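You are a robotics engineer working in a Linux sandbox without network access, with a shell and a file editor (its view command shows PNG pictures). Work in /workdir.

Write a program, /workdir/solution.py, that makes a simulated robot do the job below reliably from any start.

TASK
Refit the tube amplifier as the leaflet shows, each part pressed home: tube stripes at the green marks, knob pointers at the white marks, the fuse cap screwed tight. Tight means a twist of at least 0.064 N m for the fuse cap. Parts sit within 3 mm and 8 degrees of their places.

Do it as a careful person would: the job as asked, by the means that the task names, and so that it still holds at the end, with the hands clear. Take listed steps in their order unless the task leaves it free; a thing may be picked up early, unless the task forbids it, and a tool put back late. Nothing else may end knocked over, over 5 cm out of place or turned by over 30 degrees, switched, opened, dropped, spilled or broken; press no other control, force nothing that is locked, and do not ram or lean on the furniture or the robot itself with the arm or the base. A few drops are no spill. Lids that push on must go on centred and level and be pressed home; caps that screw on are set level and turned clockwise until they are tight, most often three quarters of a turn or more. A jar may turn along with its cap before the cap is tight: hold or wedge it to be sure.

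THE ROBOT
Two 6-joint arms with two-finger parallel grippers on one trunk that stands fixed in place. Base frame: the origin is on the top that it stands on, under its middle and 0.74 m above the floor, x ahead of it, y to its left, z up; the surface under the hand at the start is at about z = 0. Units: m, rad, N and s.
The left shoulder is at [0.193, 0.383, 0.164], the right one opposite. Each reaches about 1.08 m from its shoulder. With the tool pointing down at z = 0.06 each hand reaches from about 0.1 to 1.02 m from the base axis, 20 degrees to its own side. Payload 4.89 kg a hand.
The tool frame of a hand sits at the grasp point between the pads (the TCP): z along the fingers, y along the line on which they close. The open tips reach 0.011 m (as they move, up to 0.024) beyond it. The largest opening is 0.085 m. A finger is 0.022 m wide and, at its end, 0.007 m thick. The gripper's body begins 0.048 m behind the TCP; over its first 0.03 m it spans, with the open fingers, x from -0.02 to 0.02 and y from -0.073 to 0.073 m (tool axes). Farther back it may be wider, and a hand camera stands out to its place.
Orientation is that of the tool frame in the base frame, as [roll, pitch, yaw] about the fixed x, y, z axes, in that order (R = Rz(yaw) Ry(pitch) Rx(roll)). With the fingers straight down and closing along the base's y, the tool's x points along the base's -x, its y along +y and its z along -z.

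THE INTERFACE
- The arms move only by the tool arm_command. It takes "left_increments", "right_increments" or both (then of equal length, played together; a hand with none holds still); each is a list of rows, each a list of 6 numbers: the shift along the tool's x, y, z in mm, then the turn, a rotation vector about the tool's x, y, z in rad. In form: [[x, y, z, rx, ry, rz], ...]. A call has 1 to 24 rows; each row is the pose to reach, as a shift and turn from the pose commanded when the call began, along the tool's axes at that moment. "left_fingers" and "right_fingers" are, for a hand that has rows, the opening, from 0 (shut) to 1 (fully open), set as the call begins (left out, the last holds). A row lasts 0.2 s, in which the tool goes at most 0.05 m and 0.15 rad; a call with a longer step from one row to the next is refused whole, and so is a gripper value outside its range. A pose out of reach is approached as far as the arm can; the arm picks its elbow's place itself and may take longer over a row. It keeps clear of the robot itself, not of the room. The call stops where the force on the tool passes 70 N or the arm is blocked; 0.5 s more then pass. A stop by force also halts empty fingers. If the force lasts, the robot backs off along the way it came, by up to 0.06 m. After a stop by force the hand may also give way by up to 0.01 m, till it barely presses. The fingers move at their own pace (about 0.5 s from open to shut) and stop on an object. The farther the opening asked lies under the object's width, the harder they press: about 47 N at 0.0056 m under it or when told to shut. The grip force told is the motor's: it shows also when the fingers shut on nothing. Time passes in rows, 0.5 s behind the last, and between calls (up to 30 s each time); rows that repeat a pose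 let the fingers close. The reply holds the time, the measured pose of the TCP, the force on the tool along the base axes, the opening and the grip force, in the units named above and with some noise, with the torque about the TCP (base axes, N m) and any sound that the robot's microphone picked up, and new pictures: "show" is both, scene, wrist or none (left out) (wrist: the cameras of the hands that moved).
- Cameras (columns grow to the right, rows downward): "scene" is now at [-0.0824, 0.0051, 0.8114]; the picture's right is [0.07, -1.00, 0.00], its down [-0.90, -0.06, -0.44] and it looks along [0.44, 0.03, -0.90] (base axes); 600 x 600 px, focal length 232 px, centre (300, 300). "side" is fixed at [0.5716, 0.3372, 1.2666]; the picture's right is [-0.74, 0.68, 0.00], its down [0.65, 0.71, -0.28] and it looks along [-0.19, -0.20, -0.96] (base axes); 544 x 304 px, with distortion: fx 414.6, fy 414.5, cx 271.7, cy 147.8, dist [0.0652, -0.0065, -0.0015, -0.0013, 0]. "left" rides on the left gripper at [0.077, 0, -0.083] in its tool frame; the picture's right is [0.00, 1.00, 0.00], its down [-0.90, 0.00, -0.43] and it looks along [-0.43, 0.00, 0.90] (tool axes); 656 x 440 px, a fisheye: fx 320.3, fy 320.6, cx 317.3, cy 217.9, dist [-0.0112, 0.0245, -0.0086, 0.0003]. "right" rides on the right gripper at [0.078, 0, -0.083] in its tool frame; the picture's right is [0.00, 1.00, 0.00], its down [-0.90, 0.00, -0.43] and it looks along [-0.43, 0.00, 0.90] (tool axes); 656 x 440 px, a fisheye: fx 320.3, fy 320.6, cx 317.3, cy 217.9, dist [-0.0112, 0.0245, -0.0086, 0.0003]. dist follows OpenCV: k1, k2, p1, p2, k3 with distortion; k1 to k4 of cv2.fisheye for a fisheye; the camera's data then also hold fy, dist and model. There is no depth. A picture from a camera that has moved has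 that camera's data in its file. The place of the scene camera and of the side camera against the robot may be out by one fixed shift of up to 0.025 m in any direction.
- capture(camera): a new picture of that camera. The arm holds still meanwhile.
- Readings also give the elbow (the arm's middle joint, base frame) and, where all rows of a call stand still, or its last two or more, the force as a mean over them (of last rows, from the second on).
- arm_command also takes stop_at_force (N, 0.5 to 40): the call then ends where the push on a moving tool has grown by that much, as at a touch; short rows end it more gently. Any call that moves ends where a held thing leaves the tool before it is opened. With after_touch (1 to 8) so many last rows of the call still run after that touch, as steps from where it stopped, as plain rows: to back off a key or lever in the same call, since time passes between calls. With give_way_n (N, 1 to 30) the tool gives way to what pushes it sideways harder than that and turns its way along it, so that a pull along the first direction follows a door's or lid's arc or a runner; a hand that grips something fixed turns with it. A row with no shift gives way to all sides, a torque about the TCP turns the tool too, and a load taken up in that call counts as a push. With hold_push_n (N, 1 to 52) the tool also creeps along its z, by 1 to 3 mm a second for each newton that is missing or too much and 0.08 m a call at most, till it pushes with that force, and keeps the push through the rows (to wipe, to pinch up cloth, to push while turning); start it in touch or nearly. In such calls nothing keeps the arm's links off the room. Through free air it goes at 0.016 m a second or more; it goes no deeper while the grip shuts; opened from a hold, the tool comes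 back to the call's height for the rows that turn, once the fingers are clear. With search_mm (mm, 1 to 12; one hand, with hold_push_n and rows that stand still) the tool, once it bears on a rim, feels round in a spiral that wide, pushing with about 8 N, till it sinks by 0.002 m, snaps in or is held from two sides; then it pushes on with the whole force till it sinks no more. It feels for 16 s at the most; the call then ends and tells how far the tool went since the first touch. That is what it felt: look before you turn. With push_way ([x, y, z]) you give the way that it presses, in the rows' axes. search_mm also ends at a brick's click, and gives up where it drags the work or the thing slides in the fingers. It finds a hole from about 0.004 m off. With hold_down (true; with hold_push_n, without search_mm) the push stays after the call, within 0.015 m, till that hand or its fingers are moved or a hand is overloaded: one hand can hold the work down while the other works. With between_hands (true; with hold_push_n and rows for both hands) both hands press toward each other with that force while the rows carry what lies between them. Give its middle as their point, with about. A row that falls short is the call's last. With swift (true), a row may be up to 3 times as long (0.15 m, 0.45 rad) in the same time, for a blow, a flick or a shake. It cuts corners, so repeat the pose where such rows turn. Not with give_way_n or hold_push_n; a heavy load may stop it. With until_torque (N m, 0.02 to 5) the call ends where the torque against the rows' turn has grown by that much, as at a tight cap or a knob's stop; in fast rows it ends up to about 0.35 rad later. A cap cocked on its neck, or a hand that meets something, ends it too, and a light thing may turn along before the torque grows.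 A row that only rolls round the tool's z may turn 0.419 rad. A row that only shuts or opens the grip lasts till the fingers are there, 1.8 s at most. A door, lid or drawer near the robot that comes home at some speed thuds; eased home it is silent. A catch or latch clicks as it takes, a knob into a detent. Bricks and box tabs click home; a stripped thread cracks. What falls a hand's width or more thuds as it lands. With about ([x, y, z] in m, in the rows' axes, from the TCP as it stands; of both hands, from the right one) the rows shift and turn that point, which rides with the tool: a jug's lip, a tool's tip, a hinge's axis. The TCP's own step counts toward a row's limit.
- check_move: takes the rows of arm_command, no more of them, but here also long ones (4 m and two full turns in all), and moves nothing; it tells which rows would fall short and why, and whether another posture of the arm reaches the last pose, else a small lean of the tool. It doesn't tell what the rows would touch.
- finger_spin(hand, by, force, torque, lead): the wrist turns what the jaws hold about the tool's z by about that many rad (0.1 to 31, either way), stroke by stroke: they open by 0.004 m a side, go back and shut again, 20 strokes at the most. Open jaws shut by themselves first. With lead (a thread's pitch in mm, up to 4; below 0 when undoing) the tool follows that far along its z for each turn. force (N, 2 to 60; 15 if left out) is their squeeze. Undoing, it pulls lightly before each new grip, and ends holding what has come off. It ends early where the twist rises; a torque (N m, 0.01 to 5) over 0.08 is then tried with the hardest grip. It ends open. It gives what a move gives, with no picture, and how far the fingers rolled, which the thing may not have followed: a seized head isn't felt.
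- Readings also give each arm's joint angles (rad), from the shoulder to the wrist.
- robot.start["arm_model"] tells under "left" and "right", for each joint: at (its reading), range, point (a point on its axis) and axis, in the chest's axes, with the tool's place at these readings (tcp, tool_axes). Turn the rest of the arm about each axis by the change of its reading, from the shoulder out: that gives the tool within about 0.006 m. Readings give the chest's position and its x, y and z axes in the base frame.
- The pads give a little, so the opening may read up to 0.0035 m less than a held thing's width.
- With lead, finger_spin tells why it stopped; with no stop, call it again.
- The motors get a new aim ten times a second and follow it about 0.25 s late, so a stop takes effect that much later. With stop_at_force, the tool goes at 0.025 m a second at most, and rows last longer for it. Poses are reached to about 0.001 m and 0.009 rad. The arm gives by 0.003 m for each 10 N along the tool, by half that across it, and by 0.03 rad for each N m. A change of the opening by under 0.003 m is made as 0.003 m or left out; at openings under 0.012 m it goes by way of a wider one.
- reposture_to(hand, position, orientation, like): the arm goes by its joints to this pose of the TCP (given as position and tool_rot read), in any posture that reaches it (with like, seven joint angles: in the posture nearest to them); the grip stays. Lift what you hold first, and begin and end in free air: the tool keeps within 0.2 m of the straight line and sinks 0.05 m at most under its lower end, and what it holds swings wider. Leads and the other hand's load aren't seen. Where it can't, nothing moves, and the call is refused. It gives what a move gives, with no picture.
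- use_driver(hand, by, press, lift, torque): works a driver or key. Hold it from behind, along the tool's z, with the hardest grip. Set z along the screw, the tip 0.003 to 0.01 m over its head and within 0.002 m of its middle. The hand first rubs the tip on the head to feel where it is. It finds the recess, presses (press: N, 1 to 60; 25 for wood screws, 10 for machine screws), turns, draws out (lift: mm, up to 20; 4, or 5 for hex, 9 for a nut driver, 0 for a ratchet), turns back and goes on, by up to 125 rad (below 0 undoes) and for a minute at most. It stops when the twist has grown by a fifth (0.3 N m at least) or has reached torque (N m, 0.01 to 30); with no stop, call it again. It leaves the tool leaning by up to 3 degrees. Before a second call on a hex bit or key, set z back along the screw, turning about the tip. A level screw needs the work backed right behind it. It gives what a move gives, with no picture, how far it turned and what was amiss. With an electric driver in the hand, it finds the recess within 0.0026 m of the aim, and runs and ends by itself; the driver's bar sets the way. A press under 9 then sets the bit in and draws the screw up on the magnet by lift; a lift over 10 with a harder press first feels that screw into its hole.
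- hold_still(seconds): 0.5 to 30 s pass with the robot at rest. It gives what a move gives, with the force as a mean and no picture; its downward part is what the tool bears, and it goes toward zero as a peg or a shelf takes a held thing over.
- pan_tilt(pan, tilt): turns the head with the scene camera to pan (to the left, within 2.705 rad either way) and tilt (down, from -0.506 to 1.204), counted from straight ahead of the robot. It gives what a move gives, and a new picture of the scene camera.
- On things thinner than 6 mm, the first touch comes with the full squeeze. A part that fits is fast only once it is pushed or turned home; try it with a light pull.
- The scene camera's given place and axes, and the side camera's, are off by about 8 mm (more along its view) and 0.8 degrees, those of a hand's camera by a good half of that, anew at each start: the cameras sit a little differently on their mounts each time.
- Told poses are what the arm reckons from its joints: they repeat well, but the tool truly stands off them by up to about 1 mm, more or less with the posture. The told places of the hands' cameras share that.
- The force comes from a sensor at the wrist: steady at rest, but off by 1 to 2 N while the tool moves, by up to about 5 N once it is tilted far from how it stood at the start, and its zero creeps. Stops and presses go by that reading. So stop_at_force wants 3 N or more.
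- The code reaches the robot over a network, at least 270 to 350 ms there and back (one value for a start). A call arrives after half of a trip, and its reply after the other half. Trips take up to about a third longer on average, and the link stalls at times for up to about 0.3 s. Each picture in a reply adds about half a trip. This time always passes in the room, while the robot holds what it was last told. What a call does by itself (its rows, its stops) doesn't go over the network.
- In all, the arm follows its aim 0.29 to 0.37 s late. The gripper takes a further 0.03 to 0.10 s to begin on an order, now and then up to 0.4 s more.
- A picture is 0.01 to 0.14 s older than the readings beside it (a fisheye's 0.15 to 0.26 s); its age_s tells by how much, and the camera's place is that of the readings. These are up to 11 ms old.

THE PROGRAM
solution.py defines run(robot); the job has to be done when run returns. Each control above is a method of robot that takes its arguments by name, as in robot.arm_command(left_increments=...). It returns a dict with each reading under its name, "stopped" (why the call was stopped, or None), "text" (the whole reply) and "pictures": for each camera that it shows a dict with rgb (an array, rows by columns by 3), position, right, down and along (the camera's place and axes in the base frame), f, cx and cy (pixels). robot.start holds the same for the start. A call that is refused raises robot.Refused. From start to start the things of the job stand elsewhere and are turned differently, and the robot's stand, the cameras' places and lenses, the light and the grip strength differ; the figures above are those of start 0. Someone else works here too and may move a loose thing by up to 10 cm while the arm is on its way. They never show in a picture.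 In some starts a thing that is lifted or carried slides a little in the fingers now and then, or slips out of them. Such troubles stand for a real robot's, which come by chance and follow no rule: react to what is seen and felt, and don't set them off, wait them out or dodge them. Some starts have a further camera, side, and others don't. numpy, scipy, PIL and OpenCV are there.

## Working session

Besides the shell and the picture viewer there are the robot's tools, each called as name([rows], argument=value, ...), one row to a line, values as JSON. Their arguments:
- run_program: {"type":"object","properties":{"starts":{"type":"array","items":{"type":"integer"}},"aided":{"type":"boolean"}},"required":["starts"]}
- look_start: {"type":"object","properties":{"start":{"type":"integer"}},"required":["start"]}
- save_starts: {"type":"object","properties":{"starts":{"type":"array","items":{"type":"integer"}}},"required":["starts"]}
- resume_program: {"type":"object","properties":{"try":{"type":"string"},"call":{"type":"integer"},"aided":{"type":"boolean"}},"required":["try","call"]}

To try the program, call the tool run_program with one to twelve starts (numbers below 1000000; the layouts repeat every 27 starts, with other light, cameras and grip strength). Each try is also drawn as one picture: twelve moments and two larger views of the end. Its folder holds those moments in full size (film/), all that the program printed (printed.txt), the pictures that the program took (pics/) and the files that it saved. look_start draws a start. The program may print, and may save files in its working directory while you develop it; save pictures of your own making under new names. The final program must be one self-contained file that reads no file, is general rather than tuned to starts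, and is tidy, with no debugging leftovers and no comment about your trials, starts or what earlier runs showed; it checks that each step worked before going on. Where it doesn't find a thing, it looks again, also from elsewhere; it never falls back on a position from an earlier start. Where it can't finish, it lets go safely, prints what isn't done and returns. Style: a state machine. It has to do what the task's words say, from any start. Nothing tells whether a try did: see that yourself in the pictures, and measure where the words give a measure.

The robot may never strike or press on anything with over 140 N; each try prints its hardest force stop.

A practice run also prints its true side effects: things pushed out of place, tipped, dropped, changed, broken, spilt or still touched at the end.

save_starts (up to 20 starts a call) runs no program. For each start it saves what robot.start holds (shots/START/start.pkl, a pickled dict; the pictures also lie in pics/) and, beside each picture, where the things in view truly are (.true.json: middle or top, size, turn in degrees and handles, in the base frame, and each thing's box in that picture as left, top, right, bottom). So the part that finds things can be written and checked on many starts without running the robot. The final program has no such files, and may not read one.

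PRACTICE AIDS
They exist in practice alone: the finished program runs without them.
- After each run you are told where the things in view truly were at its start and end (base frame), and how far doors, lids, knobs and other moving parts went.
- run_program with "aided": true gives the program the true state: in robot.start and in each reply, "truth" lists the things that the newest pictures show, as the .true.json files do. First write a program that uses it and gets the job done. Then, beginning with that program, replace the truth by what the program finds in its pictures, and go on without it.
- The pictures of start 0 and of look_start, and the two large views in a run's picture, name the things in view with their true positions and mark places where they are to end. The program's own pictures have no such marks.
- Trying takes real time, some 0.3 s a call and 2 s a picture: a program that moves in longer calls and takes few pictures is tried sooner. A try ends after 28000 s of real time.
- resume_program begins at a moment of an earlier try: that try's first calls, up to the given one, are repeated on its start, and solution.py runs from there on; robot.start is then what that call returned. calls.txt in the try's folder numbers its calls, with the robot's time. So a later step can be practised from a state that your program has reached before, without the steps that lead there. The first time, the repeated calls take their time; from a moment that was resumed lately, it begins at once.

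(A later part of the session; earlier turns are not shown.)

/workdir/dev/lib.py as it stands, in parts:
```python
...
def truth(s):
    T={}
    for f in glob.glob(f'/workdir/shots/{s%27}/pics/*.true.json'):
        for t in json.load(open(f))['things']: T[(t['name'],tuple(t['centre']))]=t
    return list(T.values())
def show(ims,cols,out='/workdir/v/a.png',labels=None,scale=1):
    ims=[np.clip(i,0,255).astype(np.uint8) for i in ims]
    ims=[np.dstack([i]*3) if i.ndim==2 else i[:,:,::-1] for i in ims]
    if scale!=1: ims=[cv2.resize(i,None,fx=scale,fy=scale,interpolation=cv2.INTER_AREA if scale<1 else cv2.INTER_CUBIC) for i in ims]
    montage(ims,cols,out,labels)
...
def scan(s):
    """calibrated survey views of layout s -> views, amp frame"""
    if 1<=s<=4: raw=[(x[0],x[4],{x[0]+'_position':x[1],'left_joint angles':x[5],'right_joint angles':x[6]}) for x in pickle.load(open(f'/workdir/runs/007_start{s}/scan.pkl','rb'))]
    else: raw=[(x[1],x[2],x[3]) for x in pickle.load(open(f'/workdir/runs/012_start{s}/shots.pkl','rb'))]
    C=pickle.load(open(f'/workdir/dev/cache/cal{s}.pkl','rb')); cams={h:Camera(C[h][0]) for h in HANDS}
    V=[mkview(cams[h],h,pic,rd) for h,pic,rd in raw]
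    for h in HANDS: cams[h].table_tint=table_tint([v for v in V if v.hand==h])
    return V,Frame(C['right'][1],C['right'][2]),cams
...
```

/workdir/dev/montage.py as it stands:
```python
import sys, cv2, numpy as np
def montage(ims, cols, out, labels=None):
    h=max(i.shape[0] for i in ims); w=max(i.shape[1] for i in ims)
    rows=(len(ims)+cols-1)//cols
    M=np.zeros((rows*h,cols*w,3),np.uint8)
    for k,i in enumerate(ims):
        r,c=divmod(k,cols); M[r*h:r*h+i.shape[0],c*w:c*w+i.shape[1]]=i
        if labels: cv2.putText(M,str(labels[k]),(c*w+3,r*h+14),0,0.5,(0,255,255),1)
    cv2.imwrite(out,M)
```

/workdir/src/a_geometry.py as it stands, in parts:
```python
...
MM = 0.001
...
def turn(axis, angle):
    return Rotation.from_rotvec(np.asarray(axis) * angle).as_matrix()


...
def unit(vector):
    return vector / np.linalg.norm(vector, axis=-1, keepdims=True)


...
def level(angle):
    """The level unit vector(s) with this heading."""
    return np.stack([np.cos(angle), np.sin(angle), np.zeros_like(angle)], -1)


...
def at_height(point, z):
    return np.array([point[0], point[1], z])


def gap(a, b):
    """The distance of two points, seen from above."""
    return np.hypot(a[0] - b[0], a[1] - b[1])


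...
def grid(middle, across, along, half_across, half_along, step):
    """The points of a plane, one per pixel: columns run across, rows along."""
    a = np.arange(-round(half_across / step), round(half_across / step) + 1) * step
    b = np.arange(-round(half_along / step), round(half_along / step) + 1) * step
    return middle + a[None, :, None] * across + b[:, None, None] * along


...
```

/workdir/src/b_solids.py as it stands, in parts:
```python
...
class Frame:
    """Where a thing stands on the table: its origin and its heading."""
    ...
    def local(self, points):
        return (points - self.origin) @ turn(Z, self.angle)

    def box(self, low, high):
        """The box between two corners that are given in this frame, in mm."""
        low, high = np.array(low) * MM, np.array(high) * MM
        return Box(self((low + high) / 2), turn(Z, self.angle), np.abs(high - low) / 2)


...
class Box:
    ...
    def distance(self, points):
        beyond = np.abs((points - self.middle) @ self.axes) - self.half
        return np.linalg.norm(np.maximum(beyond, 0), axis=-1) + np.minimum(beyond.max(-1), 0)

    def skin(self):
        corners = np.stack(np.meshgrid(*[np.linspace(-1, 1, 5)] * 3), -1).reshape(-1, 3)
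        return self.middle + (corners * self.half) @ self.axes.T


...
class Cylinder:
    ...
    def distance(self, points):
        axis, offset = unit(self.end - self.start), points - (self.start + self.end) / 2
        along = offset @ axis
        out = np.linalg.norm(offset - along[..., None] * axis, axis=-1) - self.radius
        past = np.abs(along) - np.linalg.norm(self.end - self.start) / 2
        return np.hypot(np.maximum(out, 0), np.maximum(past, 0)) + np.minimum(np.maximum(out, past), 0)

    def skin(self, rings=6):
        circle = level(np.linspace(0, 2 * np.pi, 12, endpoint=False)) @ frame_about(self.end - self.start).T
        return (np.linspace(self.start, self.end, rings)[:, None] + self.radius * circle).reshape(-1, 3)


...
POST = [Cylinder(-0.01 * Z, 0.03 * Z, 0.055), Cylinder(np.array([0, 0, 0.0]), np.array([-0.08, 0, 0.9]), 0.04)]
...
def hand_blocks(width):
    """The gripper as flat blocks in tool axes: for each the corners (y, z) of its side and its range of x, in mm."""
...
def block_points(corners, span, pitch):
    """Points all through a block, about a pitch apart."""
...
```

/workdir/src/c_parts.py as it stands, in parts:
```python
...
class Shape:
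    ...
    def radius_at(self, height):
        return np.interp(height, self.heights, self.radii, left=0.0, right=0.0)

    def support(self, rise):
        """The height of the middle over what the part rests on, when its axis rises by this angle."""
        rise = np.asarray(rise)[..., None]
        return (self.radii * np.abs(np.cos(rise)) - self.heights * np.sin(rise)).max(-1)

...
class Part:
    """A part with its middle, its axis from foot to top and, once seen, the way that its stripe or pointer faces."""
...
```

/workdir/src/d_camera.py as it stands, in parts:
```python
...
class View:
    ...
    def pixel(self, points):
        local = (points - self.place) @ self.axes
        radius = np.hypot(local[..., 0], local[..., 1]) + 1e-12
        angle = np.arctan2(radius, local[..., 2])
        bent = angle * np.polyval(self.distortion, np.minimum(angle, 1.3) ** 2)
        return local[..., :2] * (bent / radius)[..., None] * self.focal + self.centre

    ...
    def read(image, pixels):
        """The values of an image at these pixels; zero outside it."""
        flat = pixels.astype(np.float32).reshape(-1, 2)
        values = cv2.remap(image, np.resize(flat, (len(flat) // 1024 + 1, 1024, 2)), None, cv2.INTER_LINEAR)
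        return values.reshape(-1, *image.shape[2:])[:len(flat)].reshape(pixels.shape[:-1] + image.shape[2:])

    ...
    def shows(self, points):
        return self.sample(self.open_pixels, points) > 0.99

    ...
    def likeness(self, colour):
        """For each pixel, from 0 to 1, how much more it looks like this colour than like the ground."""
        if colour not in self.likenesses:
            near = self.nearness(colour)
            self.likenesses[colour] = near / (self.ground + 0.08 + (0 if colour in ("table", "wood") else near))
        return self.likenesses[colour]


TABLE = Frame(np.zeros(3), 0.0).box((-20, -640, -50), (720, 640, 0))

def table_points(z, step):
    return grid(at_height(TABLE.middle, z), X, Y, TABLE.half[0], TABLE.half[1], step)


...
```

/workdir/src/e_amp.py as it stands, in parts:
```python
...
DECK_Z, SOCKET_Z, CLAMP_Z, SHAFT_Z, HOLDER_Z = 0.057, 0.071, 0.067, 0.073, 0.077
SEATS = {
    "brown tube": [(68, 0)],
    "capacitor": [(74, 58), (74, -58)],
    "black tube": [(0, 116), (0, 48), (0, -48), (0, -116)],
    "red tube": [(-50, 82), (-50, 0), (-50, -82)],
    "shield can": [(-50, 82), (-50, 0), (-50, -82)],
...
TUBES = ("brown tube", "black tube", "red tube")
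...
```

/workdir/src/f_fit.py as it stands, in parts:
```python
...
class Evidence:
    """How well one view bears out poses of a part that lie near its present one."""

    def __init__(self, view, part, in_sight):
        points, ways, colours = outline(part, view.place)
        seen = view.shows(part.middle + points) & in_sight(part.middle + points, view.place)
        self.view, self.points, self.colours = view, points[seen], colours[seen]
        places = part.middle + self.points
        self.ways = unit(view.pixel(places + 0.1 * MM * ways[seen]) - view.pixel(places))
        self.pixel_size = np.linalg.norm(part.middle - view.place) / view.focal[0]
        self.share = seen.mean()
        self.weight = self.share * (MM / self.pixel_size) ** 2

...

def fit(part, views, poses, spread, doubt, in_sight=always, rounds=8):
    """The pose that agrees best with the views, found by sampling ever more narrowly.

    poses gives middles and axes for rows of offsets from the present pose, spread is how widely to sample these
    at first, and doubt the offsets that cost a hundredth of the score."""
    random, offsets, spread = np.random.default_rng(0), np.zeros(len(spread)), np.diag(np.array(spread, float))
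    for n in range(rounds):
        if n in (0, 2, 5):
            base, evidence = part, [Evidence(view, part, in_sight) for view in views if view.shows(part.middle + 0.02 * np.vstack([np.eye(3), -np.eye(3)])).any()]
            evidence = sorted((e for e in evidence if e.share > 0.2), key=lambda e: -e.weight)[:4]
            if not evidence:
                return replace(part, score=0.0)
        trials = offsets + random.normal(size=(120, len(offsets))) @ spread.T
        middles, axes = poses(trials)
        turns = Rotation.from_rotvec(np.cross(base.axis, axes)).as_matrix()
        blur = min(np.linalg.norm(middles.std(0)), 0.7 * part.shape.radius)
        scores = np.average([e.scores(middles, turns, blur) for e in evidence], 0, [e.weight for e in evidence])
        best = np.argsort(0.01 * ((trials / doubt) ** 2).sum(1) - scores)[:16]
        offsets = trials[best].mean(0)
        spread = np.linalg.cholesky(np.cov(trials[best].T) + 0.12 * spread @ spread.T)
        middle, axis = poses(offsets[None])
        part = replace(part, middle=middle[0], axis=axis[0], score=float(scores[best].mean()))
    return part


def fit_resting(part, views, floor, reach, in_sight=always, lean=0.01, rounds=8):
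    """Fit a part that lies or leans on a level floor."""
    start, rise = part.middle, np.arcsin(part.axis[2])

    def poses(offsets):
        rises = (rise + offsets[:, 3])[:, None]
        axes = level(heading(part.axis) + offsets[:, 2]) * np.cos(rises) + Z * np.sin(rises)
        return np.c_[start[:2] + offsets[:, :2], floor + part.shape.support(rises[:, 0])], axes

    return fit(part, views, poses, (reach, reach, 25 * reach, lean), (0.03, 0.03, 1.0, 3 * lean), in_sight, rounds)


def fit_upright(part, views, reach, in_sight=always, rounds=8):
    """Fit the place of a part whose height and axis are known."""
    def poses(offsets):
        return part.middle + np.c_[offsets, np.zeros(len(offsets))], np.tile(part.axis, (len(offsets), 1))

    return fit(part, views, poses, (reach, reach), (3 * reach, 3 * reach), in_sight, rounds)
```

View /workdir/v/a.png

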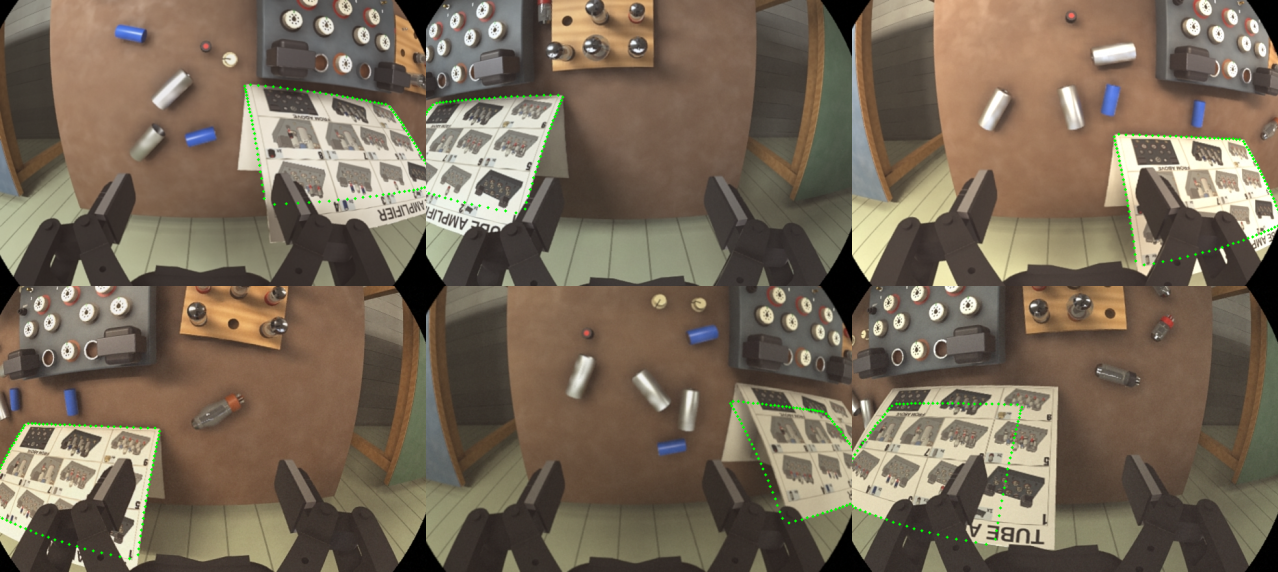

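```bash
cd /workdir; python3 - <<'E'
p='src/f_fit.py'; s=open(p).read()
a=s.index('def fit(part'); b=s.index('def fit_resting')
s=s[:a]+'''def narrow_down(score, offsets, spread, rounds, count=120):
    """Sample offsets around these, keep the best and sample again more narrowly.  Returns them, the spread and the score."""
    random = np.random.default_rng(rounds)
    for _ in range(rounds):
        trials = offsets + random.normal(size=(count, len(offsets))) @ spread.T
        scores = score(trials)
        best = np.argsort(-scores)[:count // 8]
        offsets = trials[best].mean(0)
        spread = np.linalg.cholesky(np.cov(trials[best].T) + 0.12 * spread @ spread.T)
    return offsets, spread, float(scores[best].mean())


def fit(part, views, poses, spread, doubt, in_sight=always, stages=(2, 3, 4)):
    """The pose of a part that agrees best with the views.

    poses gives middles and axes for rows of offsets from the present pose, spread is how widely to sample these
    at first, and doubt the offsets that cost a hundredth of the score."""
    def score(trials):
        middles, axes = poses(trials)
        turns = Rotation.from_rotvec(np.cross(part.axis, axes)).as_matrix()
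        blur = min(np.linalg.norm(middles.std(0)), 0.7 * part.shape.radius)
        scores = np.average([e.scores(middles, turns, blur) for e in evidence], 0, [e.weight for e in evidence])
        return scores - 0.01 * ((trials / doubt) ** 2).sum(1)

    offsets, spread = np.zeros(len(spread)), np.diag(np.array(spread, float))
    views = [view for view in views if view.shows(np.array([part.at(0.0), part.middle, part.at(part.shape.length)])).any()]
    views = sorted(views, key=lambda view: np.linalg.norm(view.place - part.middle))[:6]
    for rounds in stages:
        evidence = [Evidence(view, part, in_sight) for view in views]
        evidence = sorted((e for e in evidence if e.share > 0.2), key=lambda e: -e.weight)[:4]
        if not evidence:
            return replace(part, score=0.0)
        offsets, spread, best = narrow_down(score, offsets, spread, rounds)
        middle, axis = poses(offsets[None])
        part, views = replace(part, middle=middle[0], axis=axis[0], score=best), [e.view for e in evidence]
    return part


'''+s[b:]
s=s.replace('lean=0.01, rounds=8)','lean=0.01)').replace('in_sight, rounds)','in_sight)').replace('in_sight=always, rounds=8)','in_sight=always)')
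s+='''

def fit_plate(views, colour, corners, frame, reach, swing):
    """The frame in which a flat four-cornered face of this colour stands, and how well its edges show."""
    corners, share = np.array(corners) * MM, np.linspace(0.05, 0.95, 10)[:, None]
    sides = np.roll(corners, -1, 0) - corners
    edge = np.vstack([corner + share * side for corner, side in zip(corners, sides)])
    inward = np.repeat(unit(np.roll(sides, -1, 0)), len(share), 0)

    def score(trials):
        blur = np.clip(1.5 * trials[:, :2].std(0).max(), 2 * MM, 0.08)
        turns = Rotation.from_rotvec((frame.angle + trials[:, 2:]) * Z).as_matrix().transpose(0, 2, 1)
        total, seen = 0.0, 0.0
        for depth in (blur, 0.4 * blur):
            inside, outside = (frame.origin + (trials * (1, 1, 0))[:, None] + (edge + d * inward) @ turns for d in (depth, -depth))
            for view in views:
                a, b, image = view.pixel(inside), view.pixel(outside), view.likeness(colour)
                both = view.read(view.open_pixels, a) * view.read(view.open_pixels, b)
                total, seen = total + (both * (view.read(image, a) - view.read(image, b))).sum(1), seen + both.sum(1)
        return total / (seen.max() + 1)

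    views = sorted(views, key=lambda view: -view.shows(frame(edge)).sum())[:8]
    offsets, _, best = narrow_down(score, np.zeros(3), np.diag([reach, reach, swing]), 11, 200)
    return Frame(frame.origin + offsets * (1, 1, 0), frame.angle + offsets[2]), best
'''
open(p,'w').write(s)
E
cat > src/g_find.py <<'E'


# ---------------------------------------------------------------- finding things on the table

RACK_Z, RACK_HALF, RACK_PITCH = 0.02, 98, 0.066
LEAFLET_HALF, LEAFLET_DEPTH, LEAFLET_HEIGHT = 211, 150, 275
MAP_STEP = 2 * MM


class TableMap:
    """What the views show on a level plane over the table."""

    def __init__(self, views, z):
        self.points = table_points(z, MAP_STEP)
        self.sights = []
        for view in views:
            near = np.linalg.norm((self.points - view.place)[..., :2], axis=-1) < 1.2 * (view.place[2] - z)
            pixels = view.pixel(self.points[near])
            seen = view.read(view.open_pixels, pixels) > 0.99
            near[near] = seen
            weight = (view.place[2] - z) ** 4 / ((self.points[near] - view.place) ** 2).sum(-1) ** 3
            self.sights.append((view, near, pixels[seen], weight))
        self.colours = {}

    @cached_property
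    def covered(self):
        """One where no view sees the ground, zero where some view does or none looks."""
        least = np.full(self.points.shape[:2], 2, np.float32)
        for view, where, pixels, _ in self.sights:
            least[where] = np.minimum(least[where], view.read(cv2.blur(0.15 / (0.15 + view.ground), (3, 3)), pixels))
        return np.where(least > 1.5, 0, least)

    def colour(self, name):
        if name not in self.colours:
            total, weights = np.zeros((2,) + self.points.shape[:2], np.float32)
            for view, where, pixels, weight in self.sights:
                total[where] += weight * view.read(view.likeness(name), pixels)
                weights[where] += weight
            self.colours[name] = total / (weights + 1e-6)
        return self.colours[name]

    def response(self, shape, axis, floor):
        """How well each place would suit a part with this axis: covered under it, bare around it, and of its colours."""
        z = self.points[0, 0, 2] - floor - shape.support(np.arcsin(axis[2]))
        patch = grid(z * Z, X, Y, *[shape.length / 2 * np.hypot(axis[0], axis[1]) + shape.radius + 10 * MM] * 2, MAP_STEP)
        height = patch @ axis
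        inside = np.linalg.norm(patch - height[..., None] * axis, axis=-1) < shape.radius_at(height)
        apart = ndimage.distance_transform_edt(~inside)
        stretch = np.searchsorted(shape.heights, height) - 1
        zones = {name: inside & np.isin(stretch, [k for k, c in enumerate(shape.colours) if c == name])
                 for name in set(shape.colours) - {None, "dome"}}
        zones = {name: zone for name, zone in zones.items() if zone.any()}
        solid, ring = sum(zones.values()), (apart > 1) & (apart < 4.5)
        total = cv2.filter2D(self.covered, -1, solid / solid.sum() - ring / ring.sum())
        return total + sum(cv2.filter2D(self.colour(name), -1, zone / zone.sum()) for name, zone in zones.items()) / len(zones)

    def guesses(self, kind, axes, floor, allowed, count):
        """The likeliest poses of a part of this kind, the best first."""
        shape = SHAPES[kind]
        responses = np.array([self.response(shape, axis, floor) for axis in axes])
        best, found = np.where(allowed, responses.max(0), 0), []
        while len(found) < count and best.max() > 0.55:
            row, column = np.unravel_index(best.argmax(), best.shape)
            axis = axes[responses[:, row, column].argmax()]
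            middle = at_height(self.points[row, column], floor + shape.support(np.arcsin(axis[2])))
            found.append(Part(kind, middle, axis, score=float(best[row, column])))
            cv2.circle(best, (int(column), int(row)), int(1.6 * shape.radius / MAP_STEP), 0.0, -1)
        return found


def lying_axes(kind):
    rise = SHAPES[kind].resting_rise
    angles = np.radians(np.arange(0, 360 if kind in TUBES else 180, 12.0))
    return level(angles) * np.cos(rise) + Z * np.sin(rise)


def find_rack(views):
    table = TableMap(views, RACK_Z)
    wood = cv2.blur(np.minimum(table.colour("wood"), 1), (int(2 * RACK_HALF * MM / MAP_STEP),) * 2, borderType=cv2.BORDER_CONSTANT)
    guess = Frame(at_height(table.points[np.unravel_index(wood.argmax(), wood.shape)], 0.0), 0.0)
    corners = [(x * RACK_HALF, y * RACK_HALF, RACK_Z / MM) for x, y in ((-1, -1), (1, -1), (1, 1), (-1, 1))]
    return fit_plate(views, "wood", corners, guess, 0.015, 0.35)


def find_leaflet(views, amplifier):
    corners = [(0, -LEAFLET_HALF, 0), (0, LEAFLET_HALF, 0), (LEAFLET_DEPTH, LEAFLET_HALF, LEAFLET_HEIGHT),
               (LEAFLET_DEPTH, -LEAFLET_HALF, LEAFLET_HEIGHT)]
    guesses = [Frame(amplifier([behind, 0, 0]), amplifier.angle) for behind in (0.14, 0.24)]
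    return max((fit_plate(views, "paper", corners, guess, 0.05, 0.1) for guess in guesses), key=lambda found: found[1])
E
cd dev; cat > t8.py <<'E'
from lib import *
ims=[]
for s in range(16):
    V,amp,_=scan(s); t=time.time(); r,rs=find_rack(V); t1=time.time(); l,ls=find_leaflet(V,amp); t2=time.time()
    T=truth(s); f=[o for o in T if 'fuse' in o['name']][0]
    print(s,'rack',np.round(r.origin[:2]*1000,1),round(np.degrees(r.angle),1),round(rs,2),'fuse local',np.round(r.local(np.array(f['centre']))[:2]*1000,1),'leaflet',np.round(l.origin[:2]*1000),round(np.degrees(l.angle),1),round(ls,2),round(t1-t,1),round(t2-t1,1))
    if s in (2,6,13):
        M=TableMap(V,0.015); ims+=[np.rot90(np.dstack([M.covered]*3)*255)[::1],np.rot90(np.dstack([M.colour('red')+M.colour('cream')+M.colour('brown'),M.colour('glass')+M.colour('cream'),M.colour('blue')+M.colour('black')])*255)]
show([ims[i] for i in (0,1,2,3,4,5)],2,scale=0.9)
E
python3 t8.py
```

```text
0 rack [322.6 377.5] -7.6 0.22 fuse local [-64.6 -64.6] leaflet [599.   8.] -2.0 0.53 0.9 0.4
1 rack [445.1 403.8] -22.3 0.23 fuse local [-64.6 -64.1] leaflet [587.  44.] 1.7 0.47 0.9 0.3
2 rack [347.9 264.3] 0.4 0.28 fuse local [-64.3 -64.9] leaflet [491. -29.] -2.4 0.27 0.9 0.3
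3 rack [294. 304.] -7.1 0.29 fuse local [-66.1 -67.8] leaflet [586.  57.] -1.7 0.49 1.1 0.4
4 rack [331.3 410. ] 2.0 0.22 fuse local [-68.6 -64.7] leaflet [585.  59.] 0.0 0.52 0.9 0.4
5 rack [303.1 356.4] 5.0 0.27 fuse local [-65.2 -68. ] leaflet [509. 116.] -2.1 0.39 0.9 0.4
6 rack [352.2 365.7] -0.7 0.26 fuse local [-67.4 -67.5] leaflet [560. -22.] -2.7 0.45 0.9 0.4
7 rack [324.4 350.7] -9.8 0.27 fuse local [-66.7 -69. ] leaflet [582. -20.] 0.9 0.47 0.9 0.4
8 rack [386.  240.2] -2.6 0.37 fuse local [-66.  -68.3] leaflet [607.  -4.] 1.3 0.43 0.9 0.4
9 rack [351.7 366.4] -0.1 0.27 fuse local [-67.6 -67.5] leaflet [548.  73.] -3.2 0.47 0.9 0.3
10 rack [321.  346.1] 7.4 0.25 fuse local [-66.1 -66.2] leaflet [592.  16.] 5.6 0.45 0.9 0.4
11 rack [352.4 367.5] -0.3 0.28 fuse local [-68.1 -68.8] leaflet [606.  50.] -0.3 0.46 0.9 0.3
12 rack [347.6 367.5] -0.1 0.24 fuse local [-63.4 -68.6] leaflet [572. -86.] 2.1 0.5 0.9 0.4
13 rack [298.2 442.6] -10.9 0.26 fuse local [-68.  -65.6] leaflet [597. 117.] 2.1 0.49 0.9 0.4Traceback (most recent call last):
  File "/workdir/dev/t8.py", line 5, in <module>
    T=truth(s); f=[o for o in T if 'fuse' in o['name']][0]
                  ~~~~~~~~~~~~~~~~~~~~~~~~~~~~~~~~~~~~~^^^
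IndexError: list index out of range
```

View /workdir/v/a.png

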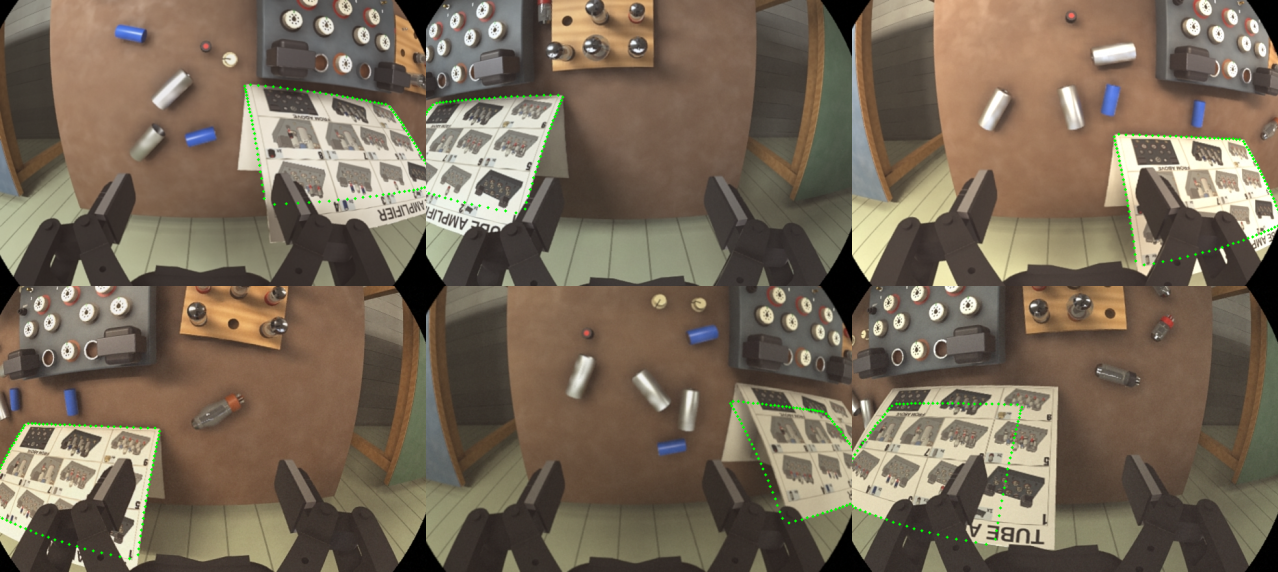

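```bash
cd /workdir/dev; cat > t8.py <<'E'
from lib import *
import lib
ims=[]
for s in (2,6,13,14):
    V,amp,_=scan(s)
    for H in (98,99,100,101,102):
        lib.RACK_HALF=H; r,rs=find_rack(V); print(s,H,np.round(r.origin[:2]*1000,1),round(np.degrees(r.angle),1),round(rs,2),end=' | ')
    print()
    if s!=14:
        M=TableMap(V,0.015); ims+=[np.rot90(np.dstack([M.covered]*3)*255)[:,::-1],np.rot90(np.dstack([M.colour('red')+M.colour('cream')+M.colour('brown'),M.colour('glass')+M.colour('cream'),M.colour('blue')+M.colour('black')])*255)[:,::-1]]
show(ims,2,scale=0.9)
E
python3 t8.py
```

```text
2 98 [347.9 264.3] 0.4 0.28 | 2 99 [348.7 265.5] 0.2 0.35 | 2 100 [349.3 265.8] 0.1 0.37 | 2 101 [350.3 266.1] 0.2 0.33 | 2 102 [351.3 264.7] 0.0 0.29 | 
6 98 [352.2 365.7] -0.7 0.26 | 6 99 [350.6 364.6] -0.3 0.35 | 6 100 [350.3 364.7] -0.0 0.42 | 6 101 [350.4 364.2] 0.0 0.37 | 6 102 [351.4 363.2] 0.6 0.28 | 
13 98 [298.2 442.6] -10.9 0.26 | 13 99 [297.1 443.7] -10.8 0.32 | 13 100 [296.5 444.2] -10.7 0.36 | 13 101 [296.2 445.2] -11.0 0.32 | 13 102 [295.1 446.4] -10.9 0.27 | 
14 98 [307.6 395. ] -2.0 0.28 | 14 99 [306.5 396.2] -1.9 0.35 | 14 100 [306.  396.3] -2.0 0.39 | 14 101 [305.4 396.4] -2.0 0.32 | 14 102 [303.8 393.6] -2.0 0.28 | 
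```

View /workdir/v/a.png

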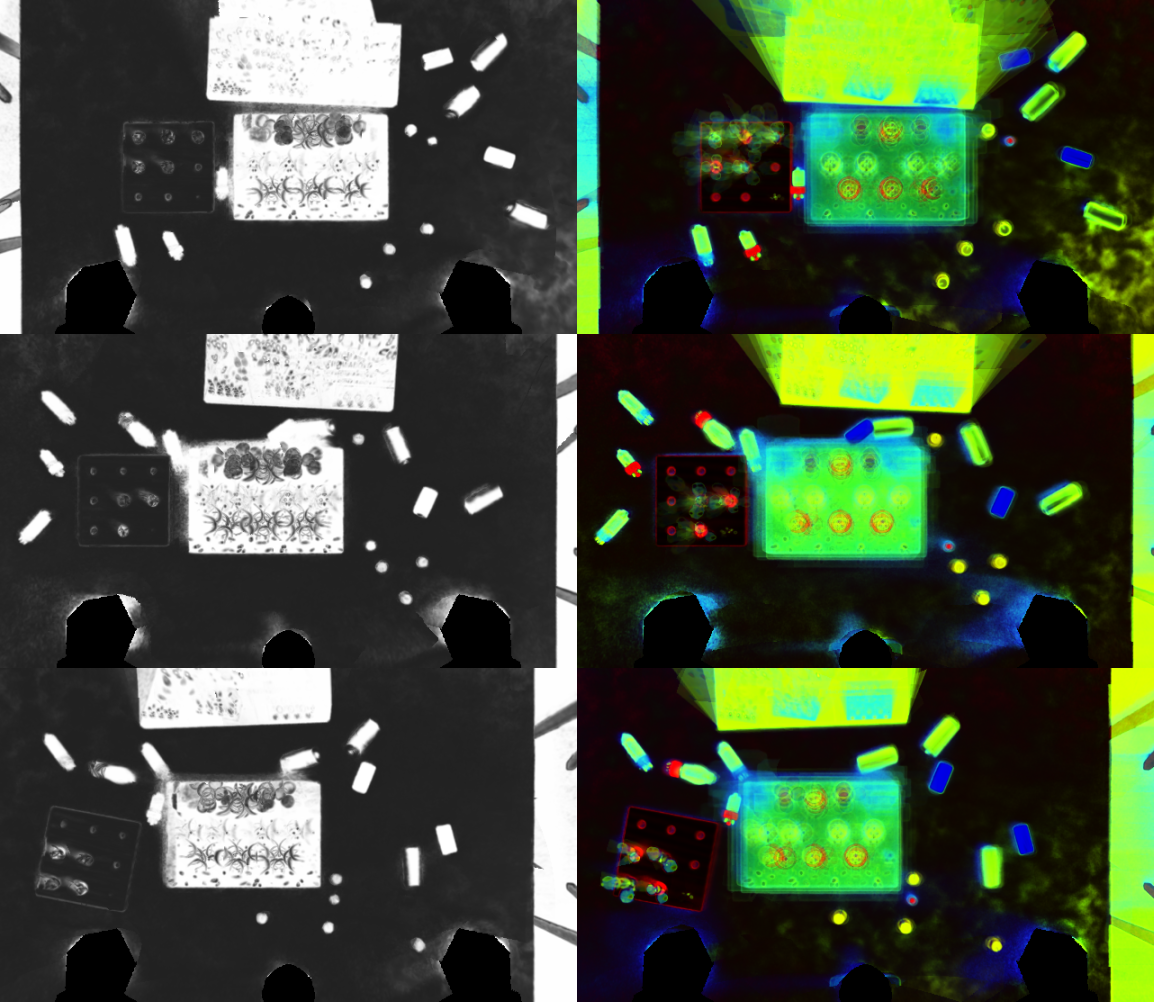

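```bash
cd /workdir; python3 - <<'E'
p='src/g_find.py'; s=open(p).read()
s=s.replace('0.02, 98, 0.066','0.02, 100, 0.066')
s=s.replace('''    """What the views show on a level plane over the table."""

    def __init__(self, views, z):''','''    """What the views show on a level plane over the table, where these solids don't hide it."""

    def __init__(self, views, z, solids=()):''')
s=s.replace("seen = view.read(view.open_pixels, pixels) > 0.99","seen = view.read(view.without(view.open_pixels, [solid.skin() for solid in solids]), pixels) > 0.99")
open(p,'w').write(s)
p='src/d_camera.py'; s=open(p).read()
a=s.index('    @cached_property\n    def open_pixels'); b=s.index('    @cached_property\n    def grey')
s=s[:a]+'''    def without(self, mask, bodies):
        """A mask, cleared where these convex bodies appear; each is given by points on it."""
        mask = mask.copy()
        for points in bodies:
            ahead = points[unit(points - self.place) @ self.axes[:, 2] > 0.2]
            if len(ahead) > 2:
                cv2.fillConvexPoly(mask, cv2.convexHull(np.round(self.pixel(ahead)).astype(np.int32)), 0.0)
        return mask

    @cached_property
    def open_pixels(self):
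        """One where the picture shows the room, zero where it shows the robot or the lens's rim."""
        lens = np.zeros(self.rgb.shape[:2], np.float32)
        cv2.circle(lens, tuple(self.centre.astype(int).tolist()), int(1.02 * self.focal[0]), 1.0, -1)
        fingers = [self.tcp + block_points(*block, 12) @ self.tool.T for block in hand_blocks(self.width)[:11]]
        return cv2.erode(self.without(lens, fingers + [solid.skin() for solid in self.robot_solids]), np.ones((3, 3)))

'''+s[b:]
s=s.replace("(-20, -640, -50), (720, 640, 0)","(-20, -700, -50), (740, 700, 0)")
open(p,'w').write(s)
E
cat > src/h_bench.py <<'E'


# ---------------------------------------------------------------- the bench

LEAST_SCORE = {"brown tube": 0.2, "black tube": 0.2, "red tube": 0.2, "capacitor": 0.3, "shield can": 0.2,
               "fuse": 0.1, "fuse cap": 0.3, "knob": 0.3}


class Bench:
    """Where the fixtures stand, and which parts lie loose or are fitted."""

    def __init__(self, amplifier, rack, leaflet):
        self.amplifier, self.rack, self.leaflet = amplifier, rack, leaflet
        self.loose, self.fitted = [], []

    def large_solids(self):
        amplifier, leaflet = self.amplifier, self.leaflet
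        lean = np.arctan2(LEAFLET_DEPTH, LEAFLET_HEIGHT)
        board = Box(leaflet(np.array([LEAFLET_DEPTH / 2 + 4, 0, LEAFLET_HEIGHT / 2]) * MM), turn(Z, leaflet.angle) @ turn(Y, lean),
                    np.array([5, LEAFLET_HALF, np.hypot(LEAFLET_DEPTH, LEAFLET_HEIGHT) / 2 + 4]) * MM)
        back = leaflet.box((LEAFLET_DEPTH / 2, -LEAFLET_HALF, 0), (LEAFLET_DEPTH + 10, LEAFLET_HALF, LEAFLET_HEIGHT / 2))
        transformers = [amplifier.box((48, side * 97, 57), (102, side * 163, 117)) for side in (-1, 1)]
        return [amplifier.box((-117, -166, 0), (108, 166, 57)), board, back] + transformers

    def rack_solid(self):
        return self.rack.box((-RACK_HALF, -RACK_HALF, 0), (RACK_HALF, RACK_HALF, RACK_Z / MM))

    def fittings(self):
        """The sockets, clamps, shafts and the fuse holder."""
        sizes = {"brown tube": (17, SOCKET_Z), "black tube": (17, SOCKET_Z), "red tube": (17, SOCKET_Z),
                 "capacitor": (18, CLAMP_Z), "fuse": (8.5, HOLDER_Z), "knob": (5, SHAFT_Z)}
        return [Cylinder(self.amplifier([x * MM, y * MM, DECK_Z]), self.amplifier([x * MM, y * MM, top]), radius * MM)
                for kind, (radius, top) in sizes.items() for x, y in SEATS[kind]]

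    def solids(self, leave_out=()):
        parts = [solid for part in self.loose + self.fitted if part not in leave_out for solid in part.solids()]
        return self.large_solids() + [self.rack_solid()] + self.fittings() + POST + parts

    def in_sight(self, points, eye):
        """Which points no fixture hides from the eye."""
        sight_lines = points[:, None] + unit(eye - points)[:, None] * np.geomspace(2 * MM, 0.16, 16)[:, None]
        return np.all([solid.distance(sight_lines).min(1) > 0 for solid in self.large_solids() + [self.rack_solid()]], 0)

    def missing(self, kind):
        return len(SEATS[kind]) - sum(part.kind == kind for part in self.loose + self.fitted)

    def overlaps(self, part):
        """Whether a part would lie well inside a fixture or another part."""
        core = np.array([part.at(share * part.shape.length) for share in (0.3, 0.5, 0.7)])
        return any(solid.distance(core).min() < 0.4 * part.shape.radius for solid in self.solids())

    def find_in_rack(self, views):
        """Add the tubes and the fuse that stand in the rack's holes."""
        holes = [self.rack([x * RACK_PITCH, y * RACK_PITCH, 0]) for x, y in product((-1, 0, 1), repeat=2)]
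        holes = [hole for hole in holes if all(gap(hole, part.middle) > 0.02 for part in self.loose)]
        tubes = [fit_upright(Part(kind, hole + (6 * MM + SHAPES[kind].length / 2) * Z, Z), views, MM, self.in_sight)
                 for hole in holes for kind in TUBES if self.missing(kind)]
        for part in sorted(tubes, key=lambda part: -part.score):
            if part.score > LEAST_SCORE[part.kind] and self.missing(part.kind) and all(gap(part.middle, known.middle) > 0.02 for known in self.loose):
                self.loose.append(part)
        table = TableMap(views, RACK_Z)
        empty = [hole for hole in holes if all(gap(hole, part.middle) > 0.02 for part in self.loose)]
        wood = [table.colour("wood")[np.linalg.norm((table.points - hole)[..., :2], axis=-1) < 9 * MM].mean() for hole in empty]
        if self.missing("fuse") and empty:
            self.loose.append(Part("fuse", empty[np.argmax(wood)] + 20 * MM * Z, Z))
        self.dbg = tubes, wood

    def find_on_table(self, views):
        """Add the parts that lie or stand on the table and aren't known yet."""
        table = TableMap(views, 0.015, self.large_solids())
        allowed = np.all([solid.distance(table.points) > 4 * MM for solid in self.solids()], 0)
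        found = []
        for kind in SEATS:
            if self.missing(kind) and kind != "fuse":
                upright = kind in ("knob", "fuse cap")
                for guess in table.guesses(kind, [Z] if upright else lying_axes(kind), 0.0, allowed, 2 * self.missing(kind) + 2):
                    if upright:
                        found.append(fit_upright(guess, views, 3 * MM, self.in_sight))
                    else:
                        found.append(fit_resting(guess, views, 0.0, 4 * MM, self.in_sight))
                    found[-1].guess = guess.score
        for part in sorted(found, key=lambda part: -part.score):
            if part.score > LEAST_SCORE[part.kind] and self.missing(part.kind) and not self.overlaps(part):
                self.loose.append(part)
        self.dbg2 = found
E
cd dev; cat > t9.py <<'E'
from lib import *
NAME={'brown based tube':'brown tube','black based tube':'black tube','red based tube':'red tube','blue capacitor':'capacitor','shield can':'shield can','pointer knob':'knob','cartridge fuse':'fuse'}
import collections
from multiprocessing import Pool
def one(s):
    V,amp,_=scan(s); t=time.process_time(); b=Bench(amp,find_rack(V)[0],find_leaflet(V,amp)[0]); b.find_in_rack(V); b.find_on_table(V); T=truth(s); out=[]; st=[]
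    for o in T:
        k=NAME[o['name']]; c=np.array(o['centre']); m=min([p for p in b.loose if p.kind==k],key=lambda p:gap(p.middle,c),default=None)
        e=np.linalg.norm(m.middle-c)*1000 if m else 999
        if e>2.5: out.append((k,o['centre'],round(e,1),m and round(m.score,2)))
    for p in b.dbg[0]+b.dbg2:
        good=any(NAME[o['name']]==p.kind and gap(o['centre'],p.middle)<0.004 for o in T) or (p.kind in('knob','fuse cap') and p in b.loose)
        on=any(gap(o['centre'],p.middle)<0.04 for o in T)
        st.append((p.kind+(' up' if p.axis[2]>0.9 else ''),'good' if good else 'other' if on else 'none',p.score,getattr(p,'guess',0)))
    print(s,round(time.process_time()-t,1),{k:b.missing(k) for k in SEATS if b.missing(k)},out,np.round(sorted(b.dbg[1])[-2:],2),flush=True); return st
if __name__=='__main__':
    D=collections.defaultdict(list)
    for st in Pool(2).map(one,[int(a) for a in sys.argv[1:]] or range(16),1):
        for k,g,sc,gs in st: D[k,g].append((sc,gs))
    for k in sorted(D): x=np.array(D[k]); print(k,len(x),np.round(np.percentile(x[:,0],[0,10,50,90,100]),2),np.round(np.percentile(x[:,1],[0,10,50,90,100]),2))
E
export OMP_NUM_THREADS=1 OPENBLAS_NUM_THREADS=1; python3 t9.py
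```

```text
0 12.8 {'fuse cap': 1} [('shield can', [0.528, -0.452, 0.019], np.float64(3.8), 0.54)] [0.26 0.68]
1 14.7 {'fuse cap': 1} [] [0.32 0.72]
2 14.7 {'fuse cap': 1} [('black tube', [0.416, 0.331, 0.055], np.float64(93.6), 0.31), ('black tube', [0.35, 0.265, 0.055], np.float64(2.8), 0.31), ('red tube', [0.315, 0.149, 0.014], np.float64(175.0), 0.6)] [0.38 0.65]
3 15.1 {'fuse cap': 1} [] [0.37 0.6 ]
4 15.0 {} [] [0.37 0.65]
5 14.4 {'fuse cap': 1} [] [0.32 0.65]
6 16.5 {'fuse cap': 1} [('shield can', [0.508, -0.058, 0.019], np.float64(189.0), 0.44), ('knob', [0.214, -0.297, 0.01], np.float64(3.1), 0.48)] [0.35 0.71]
7 15.1 {'fuse cap': 1} [] [0.37 0.67]
8 16.0 {'fuse cap': 1} [] [0.32 0.65]
9 16.5 {'fuse cap': 1} [('shield can', [0.078, -0.24, 0.019], np.float64(7.8), 0.45)] [0.41 0.7 ]
10 15.7 {'fuse cap': 1} [('black tube', [0.394, 0.292, 0.055], np.float64(93.2), 0.27), ('red tube', [0.475, 0.535, 0.014], np.float64(257.8), 0.28)] [0.39 0.66]
11 18.4 {'fuse cap': 1} [('red tube', [0.397, 0.244, 0.033], np.float64(166.1), 0.39), ('knob', [0.205, -0.23, 0.01], np.float64(2.8), 0.43)] [0.44 0.71]
12 16.9 {'fuse cap': 1} [] [0.41 0.73]
13 17.8 {'fuse cap': 1} [('black tube', [0.297, 0.443, 0.055], np.float64(2.7), 0.3), ('red tube', [0.232, 0.455, 0.042], np.float64(2.7), 0.38)] [0.46 0.67]
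14 17.9 {'fuse cap': 1} [('shield can', [0.532, -0.353, 0.019], np.float64(2.7), 0.49)] [0.42 0.71]
15 17.2 {} [('black tube', [0.525, 0.402, 0.015], np.float64(2.8), 0.48), ('black tube', [0.35, 0.265, 0.055], np.float64(149.8), 0.51), ('red tube', [0.22, 0.242, 0.014], np.float64(136.8), 0.31)] [0.44 0.67]
('black tube', 'good') 34 [0.4  0.44 0.5  0.52 0.56] [1.17 1.4  1.54 1.6  1.64]
('black tube', 'none') 46 [0.18 0.21 0.27 0.31 0.32] [1.12 1.13 1.21 1.3  1.39]
('black tube', 'other') 22 [0.26 0.28 0.31 0.33 0.41] [1.12 1.14 1.19 1.26 1.34]
('black tube up', 'good') 31 [0.27 0.28 0.31 0.34 0.35] [0. 0. 0. 0. 0.]
('black tube up', 'none') 61 [0.06 0.09 0.11 0.12 0.14] [0. 0. 0. 0. 0.]
('black tube up', 'other') 52 [0.05 0.07 0.21 0.25 0.29] [0. 0. 0. 0. 0.]
('brown tube', 'good') 8 [0.44 0.47 0.5  0.57 0.58] [1.37 1.38 1.41 1.46 1.51]
('brown tube', 'none') 3 [0.22 0.23 0.27 0.28 0.28] [0.88 0.9  0.99 1.   1.  ]
('brown tube', 'other') 21 [0.2  0.23 0.25 0.3  0.3 ] [0.86 0.95 0.99 1.11 1.13]
('brown tube up', 'good') 8 [0.33 0.33 0.35 0.37 0.38] [0. 0. 0. 0. 0.]
('brown tube up', 'none') 61 [0.06 0.09 0.11 0.13 0.14] [0. 0. 0. 0. 0.]
('brown tube up', 'other') 75 [0.07 0.09 0.19 0.22 0.25] [0. 0. 0. 0. 0.]
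('capacitor', 'good') 46 [0.54 0.6  0.74 0.78 0.78] [0.81 0.89 1.5  1.59 1.61]
('capacitor', 'other') 50 [0.26 0.47 0.5  0.54 0.6 ] [0.79 0.85 0.92 0.97 0.99]
('fuse cap up', 'good') 2 [0.31 0.34 0.46 0.57 0.6 ] [1.2  1.21 1.25 1.29 1.3 ]
('fuse cap up', 'none') 56 [0.16 0.18 0.21 0.24 0.29] [1.09 1.14 1.28 1.35 1.42]
('fuse cap up', 'other') 6 [0.26 0.26 0.29 0.31 0.32] [1.07 1.08 1.16 1.23 1.25]
('knob up', 'good') 64 [0.39 0.45 0.49 0.53 0.56] [1.12 1.23 1.44 1.56 1.59]
('knob up', 'none') 93 [0.   0.2  0.23 0.32 0.45] [1.05 1.11 1.2  1.32 1.48]
('knob up', 'other') 3 [0.25 0.25 0.26 0.27 0.27] [1.1  1.1  1.1  1.12 1.12]
('red tube', 'good') 17 [0.52 0.55 0.57 0.59 0.6 ] [1.28 1.38 1.56 1.59 1.62]
('red tube', 'none') 10 [0.   0.21 0.24 0.27 0.27] [0.97 1.06 1.1  1.15 1.15]
('red tube', 'other') 31 [0.23 0.27 0.28 0.3  0.33] [0.98 1.01 1.08 1.11 1.15]
('red tube up', 'good') 29 [0.33 0.36 0.38 0.4  0.41] [0. 0. 0. 0. 0.]
('red tube up', 'none') 61 [0.06 0.12 0.13 0.15 0.17] [0. 0. 0. 0. 0.]
('red tube up', 'other') 54 [0.06 0.06 0.28 0.32 0.34] [0. 0. 0. 0. 0.]
('shield can', 'good') 46 [0.38 0.43 0.49 0.53 0.57] [1.19 1.32 1.41 1.48 1.51]
('shield can', 'none') 47 [0.27 0.28 0.3  0.32 0.32] [1.16 1.17 1.22 1.25 1.26]
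('shield can', 'other') 35 [0.25 0.27 0.3  0.34 0.45] [1.19 1.21 1.26 1.33 1.4 ]
```

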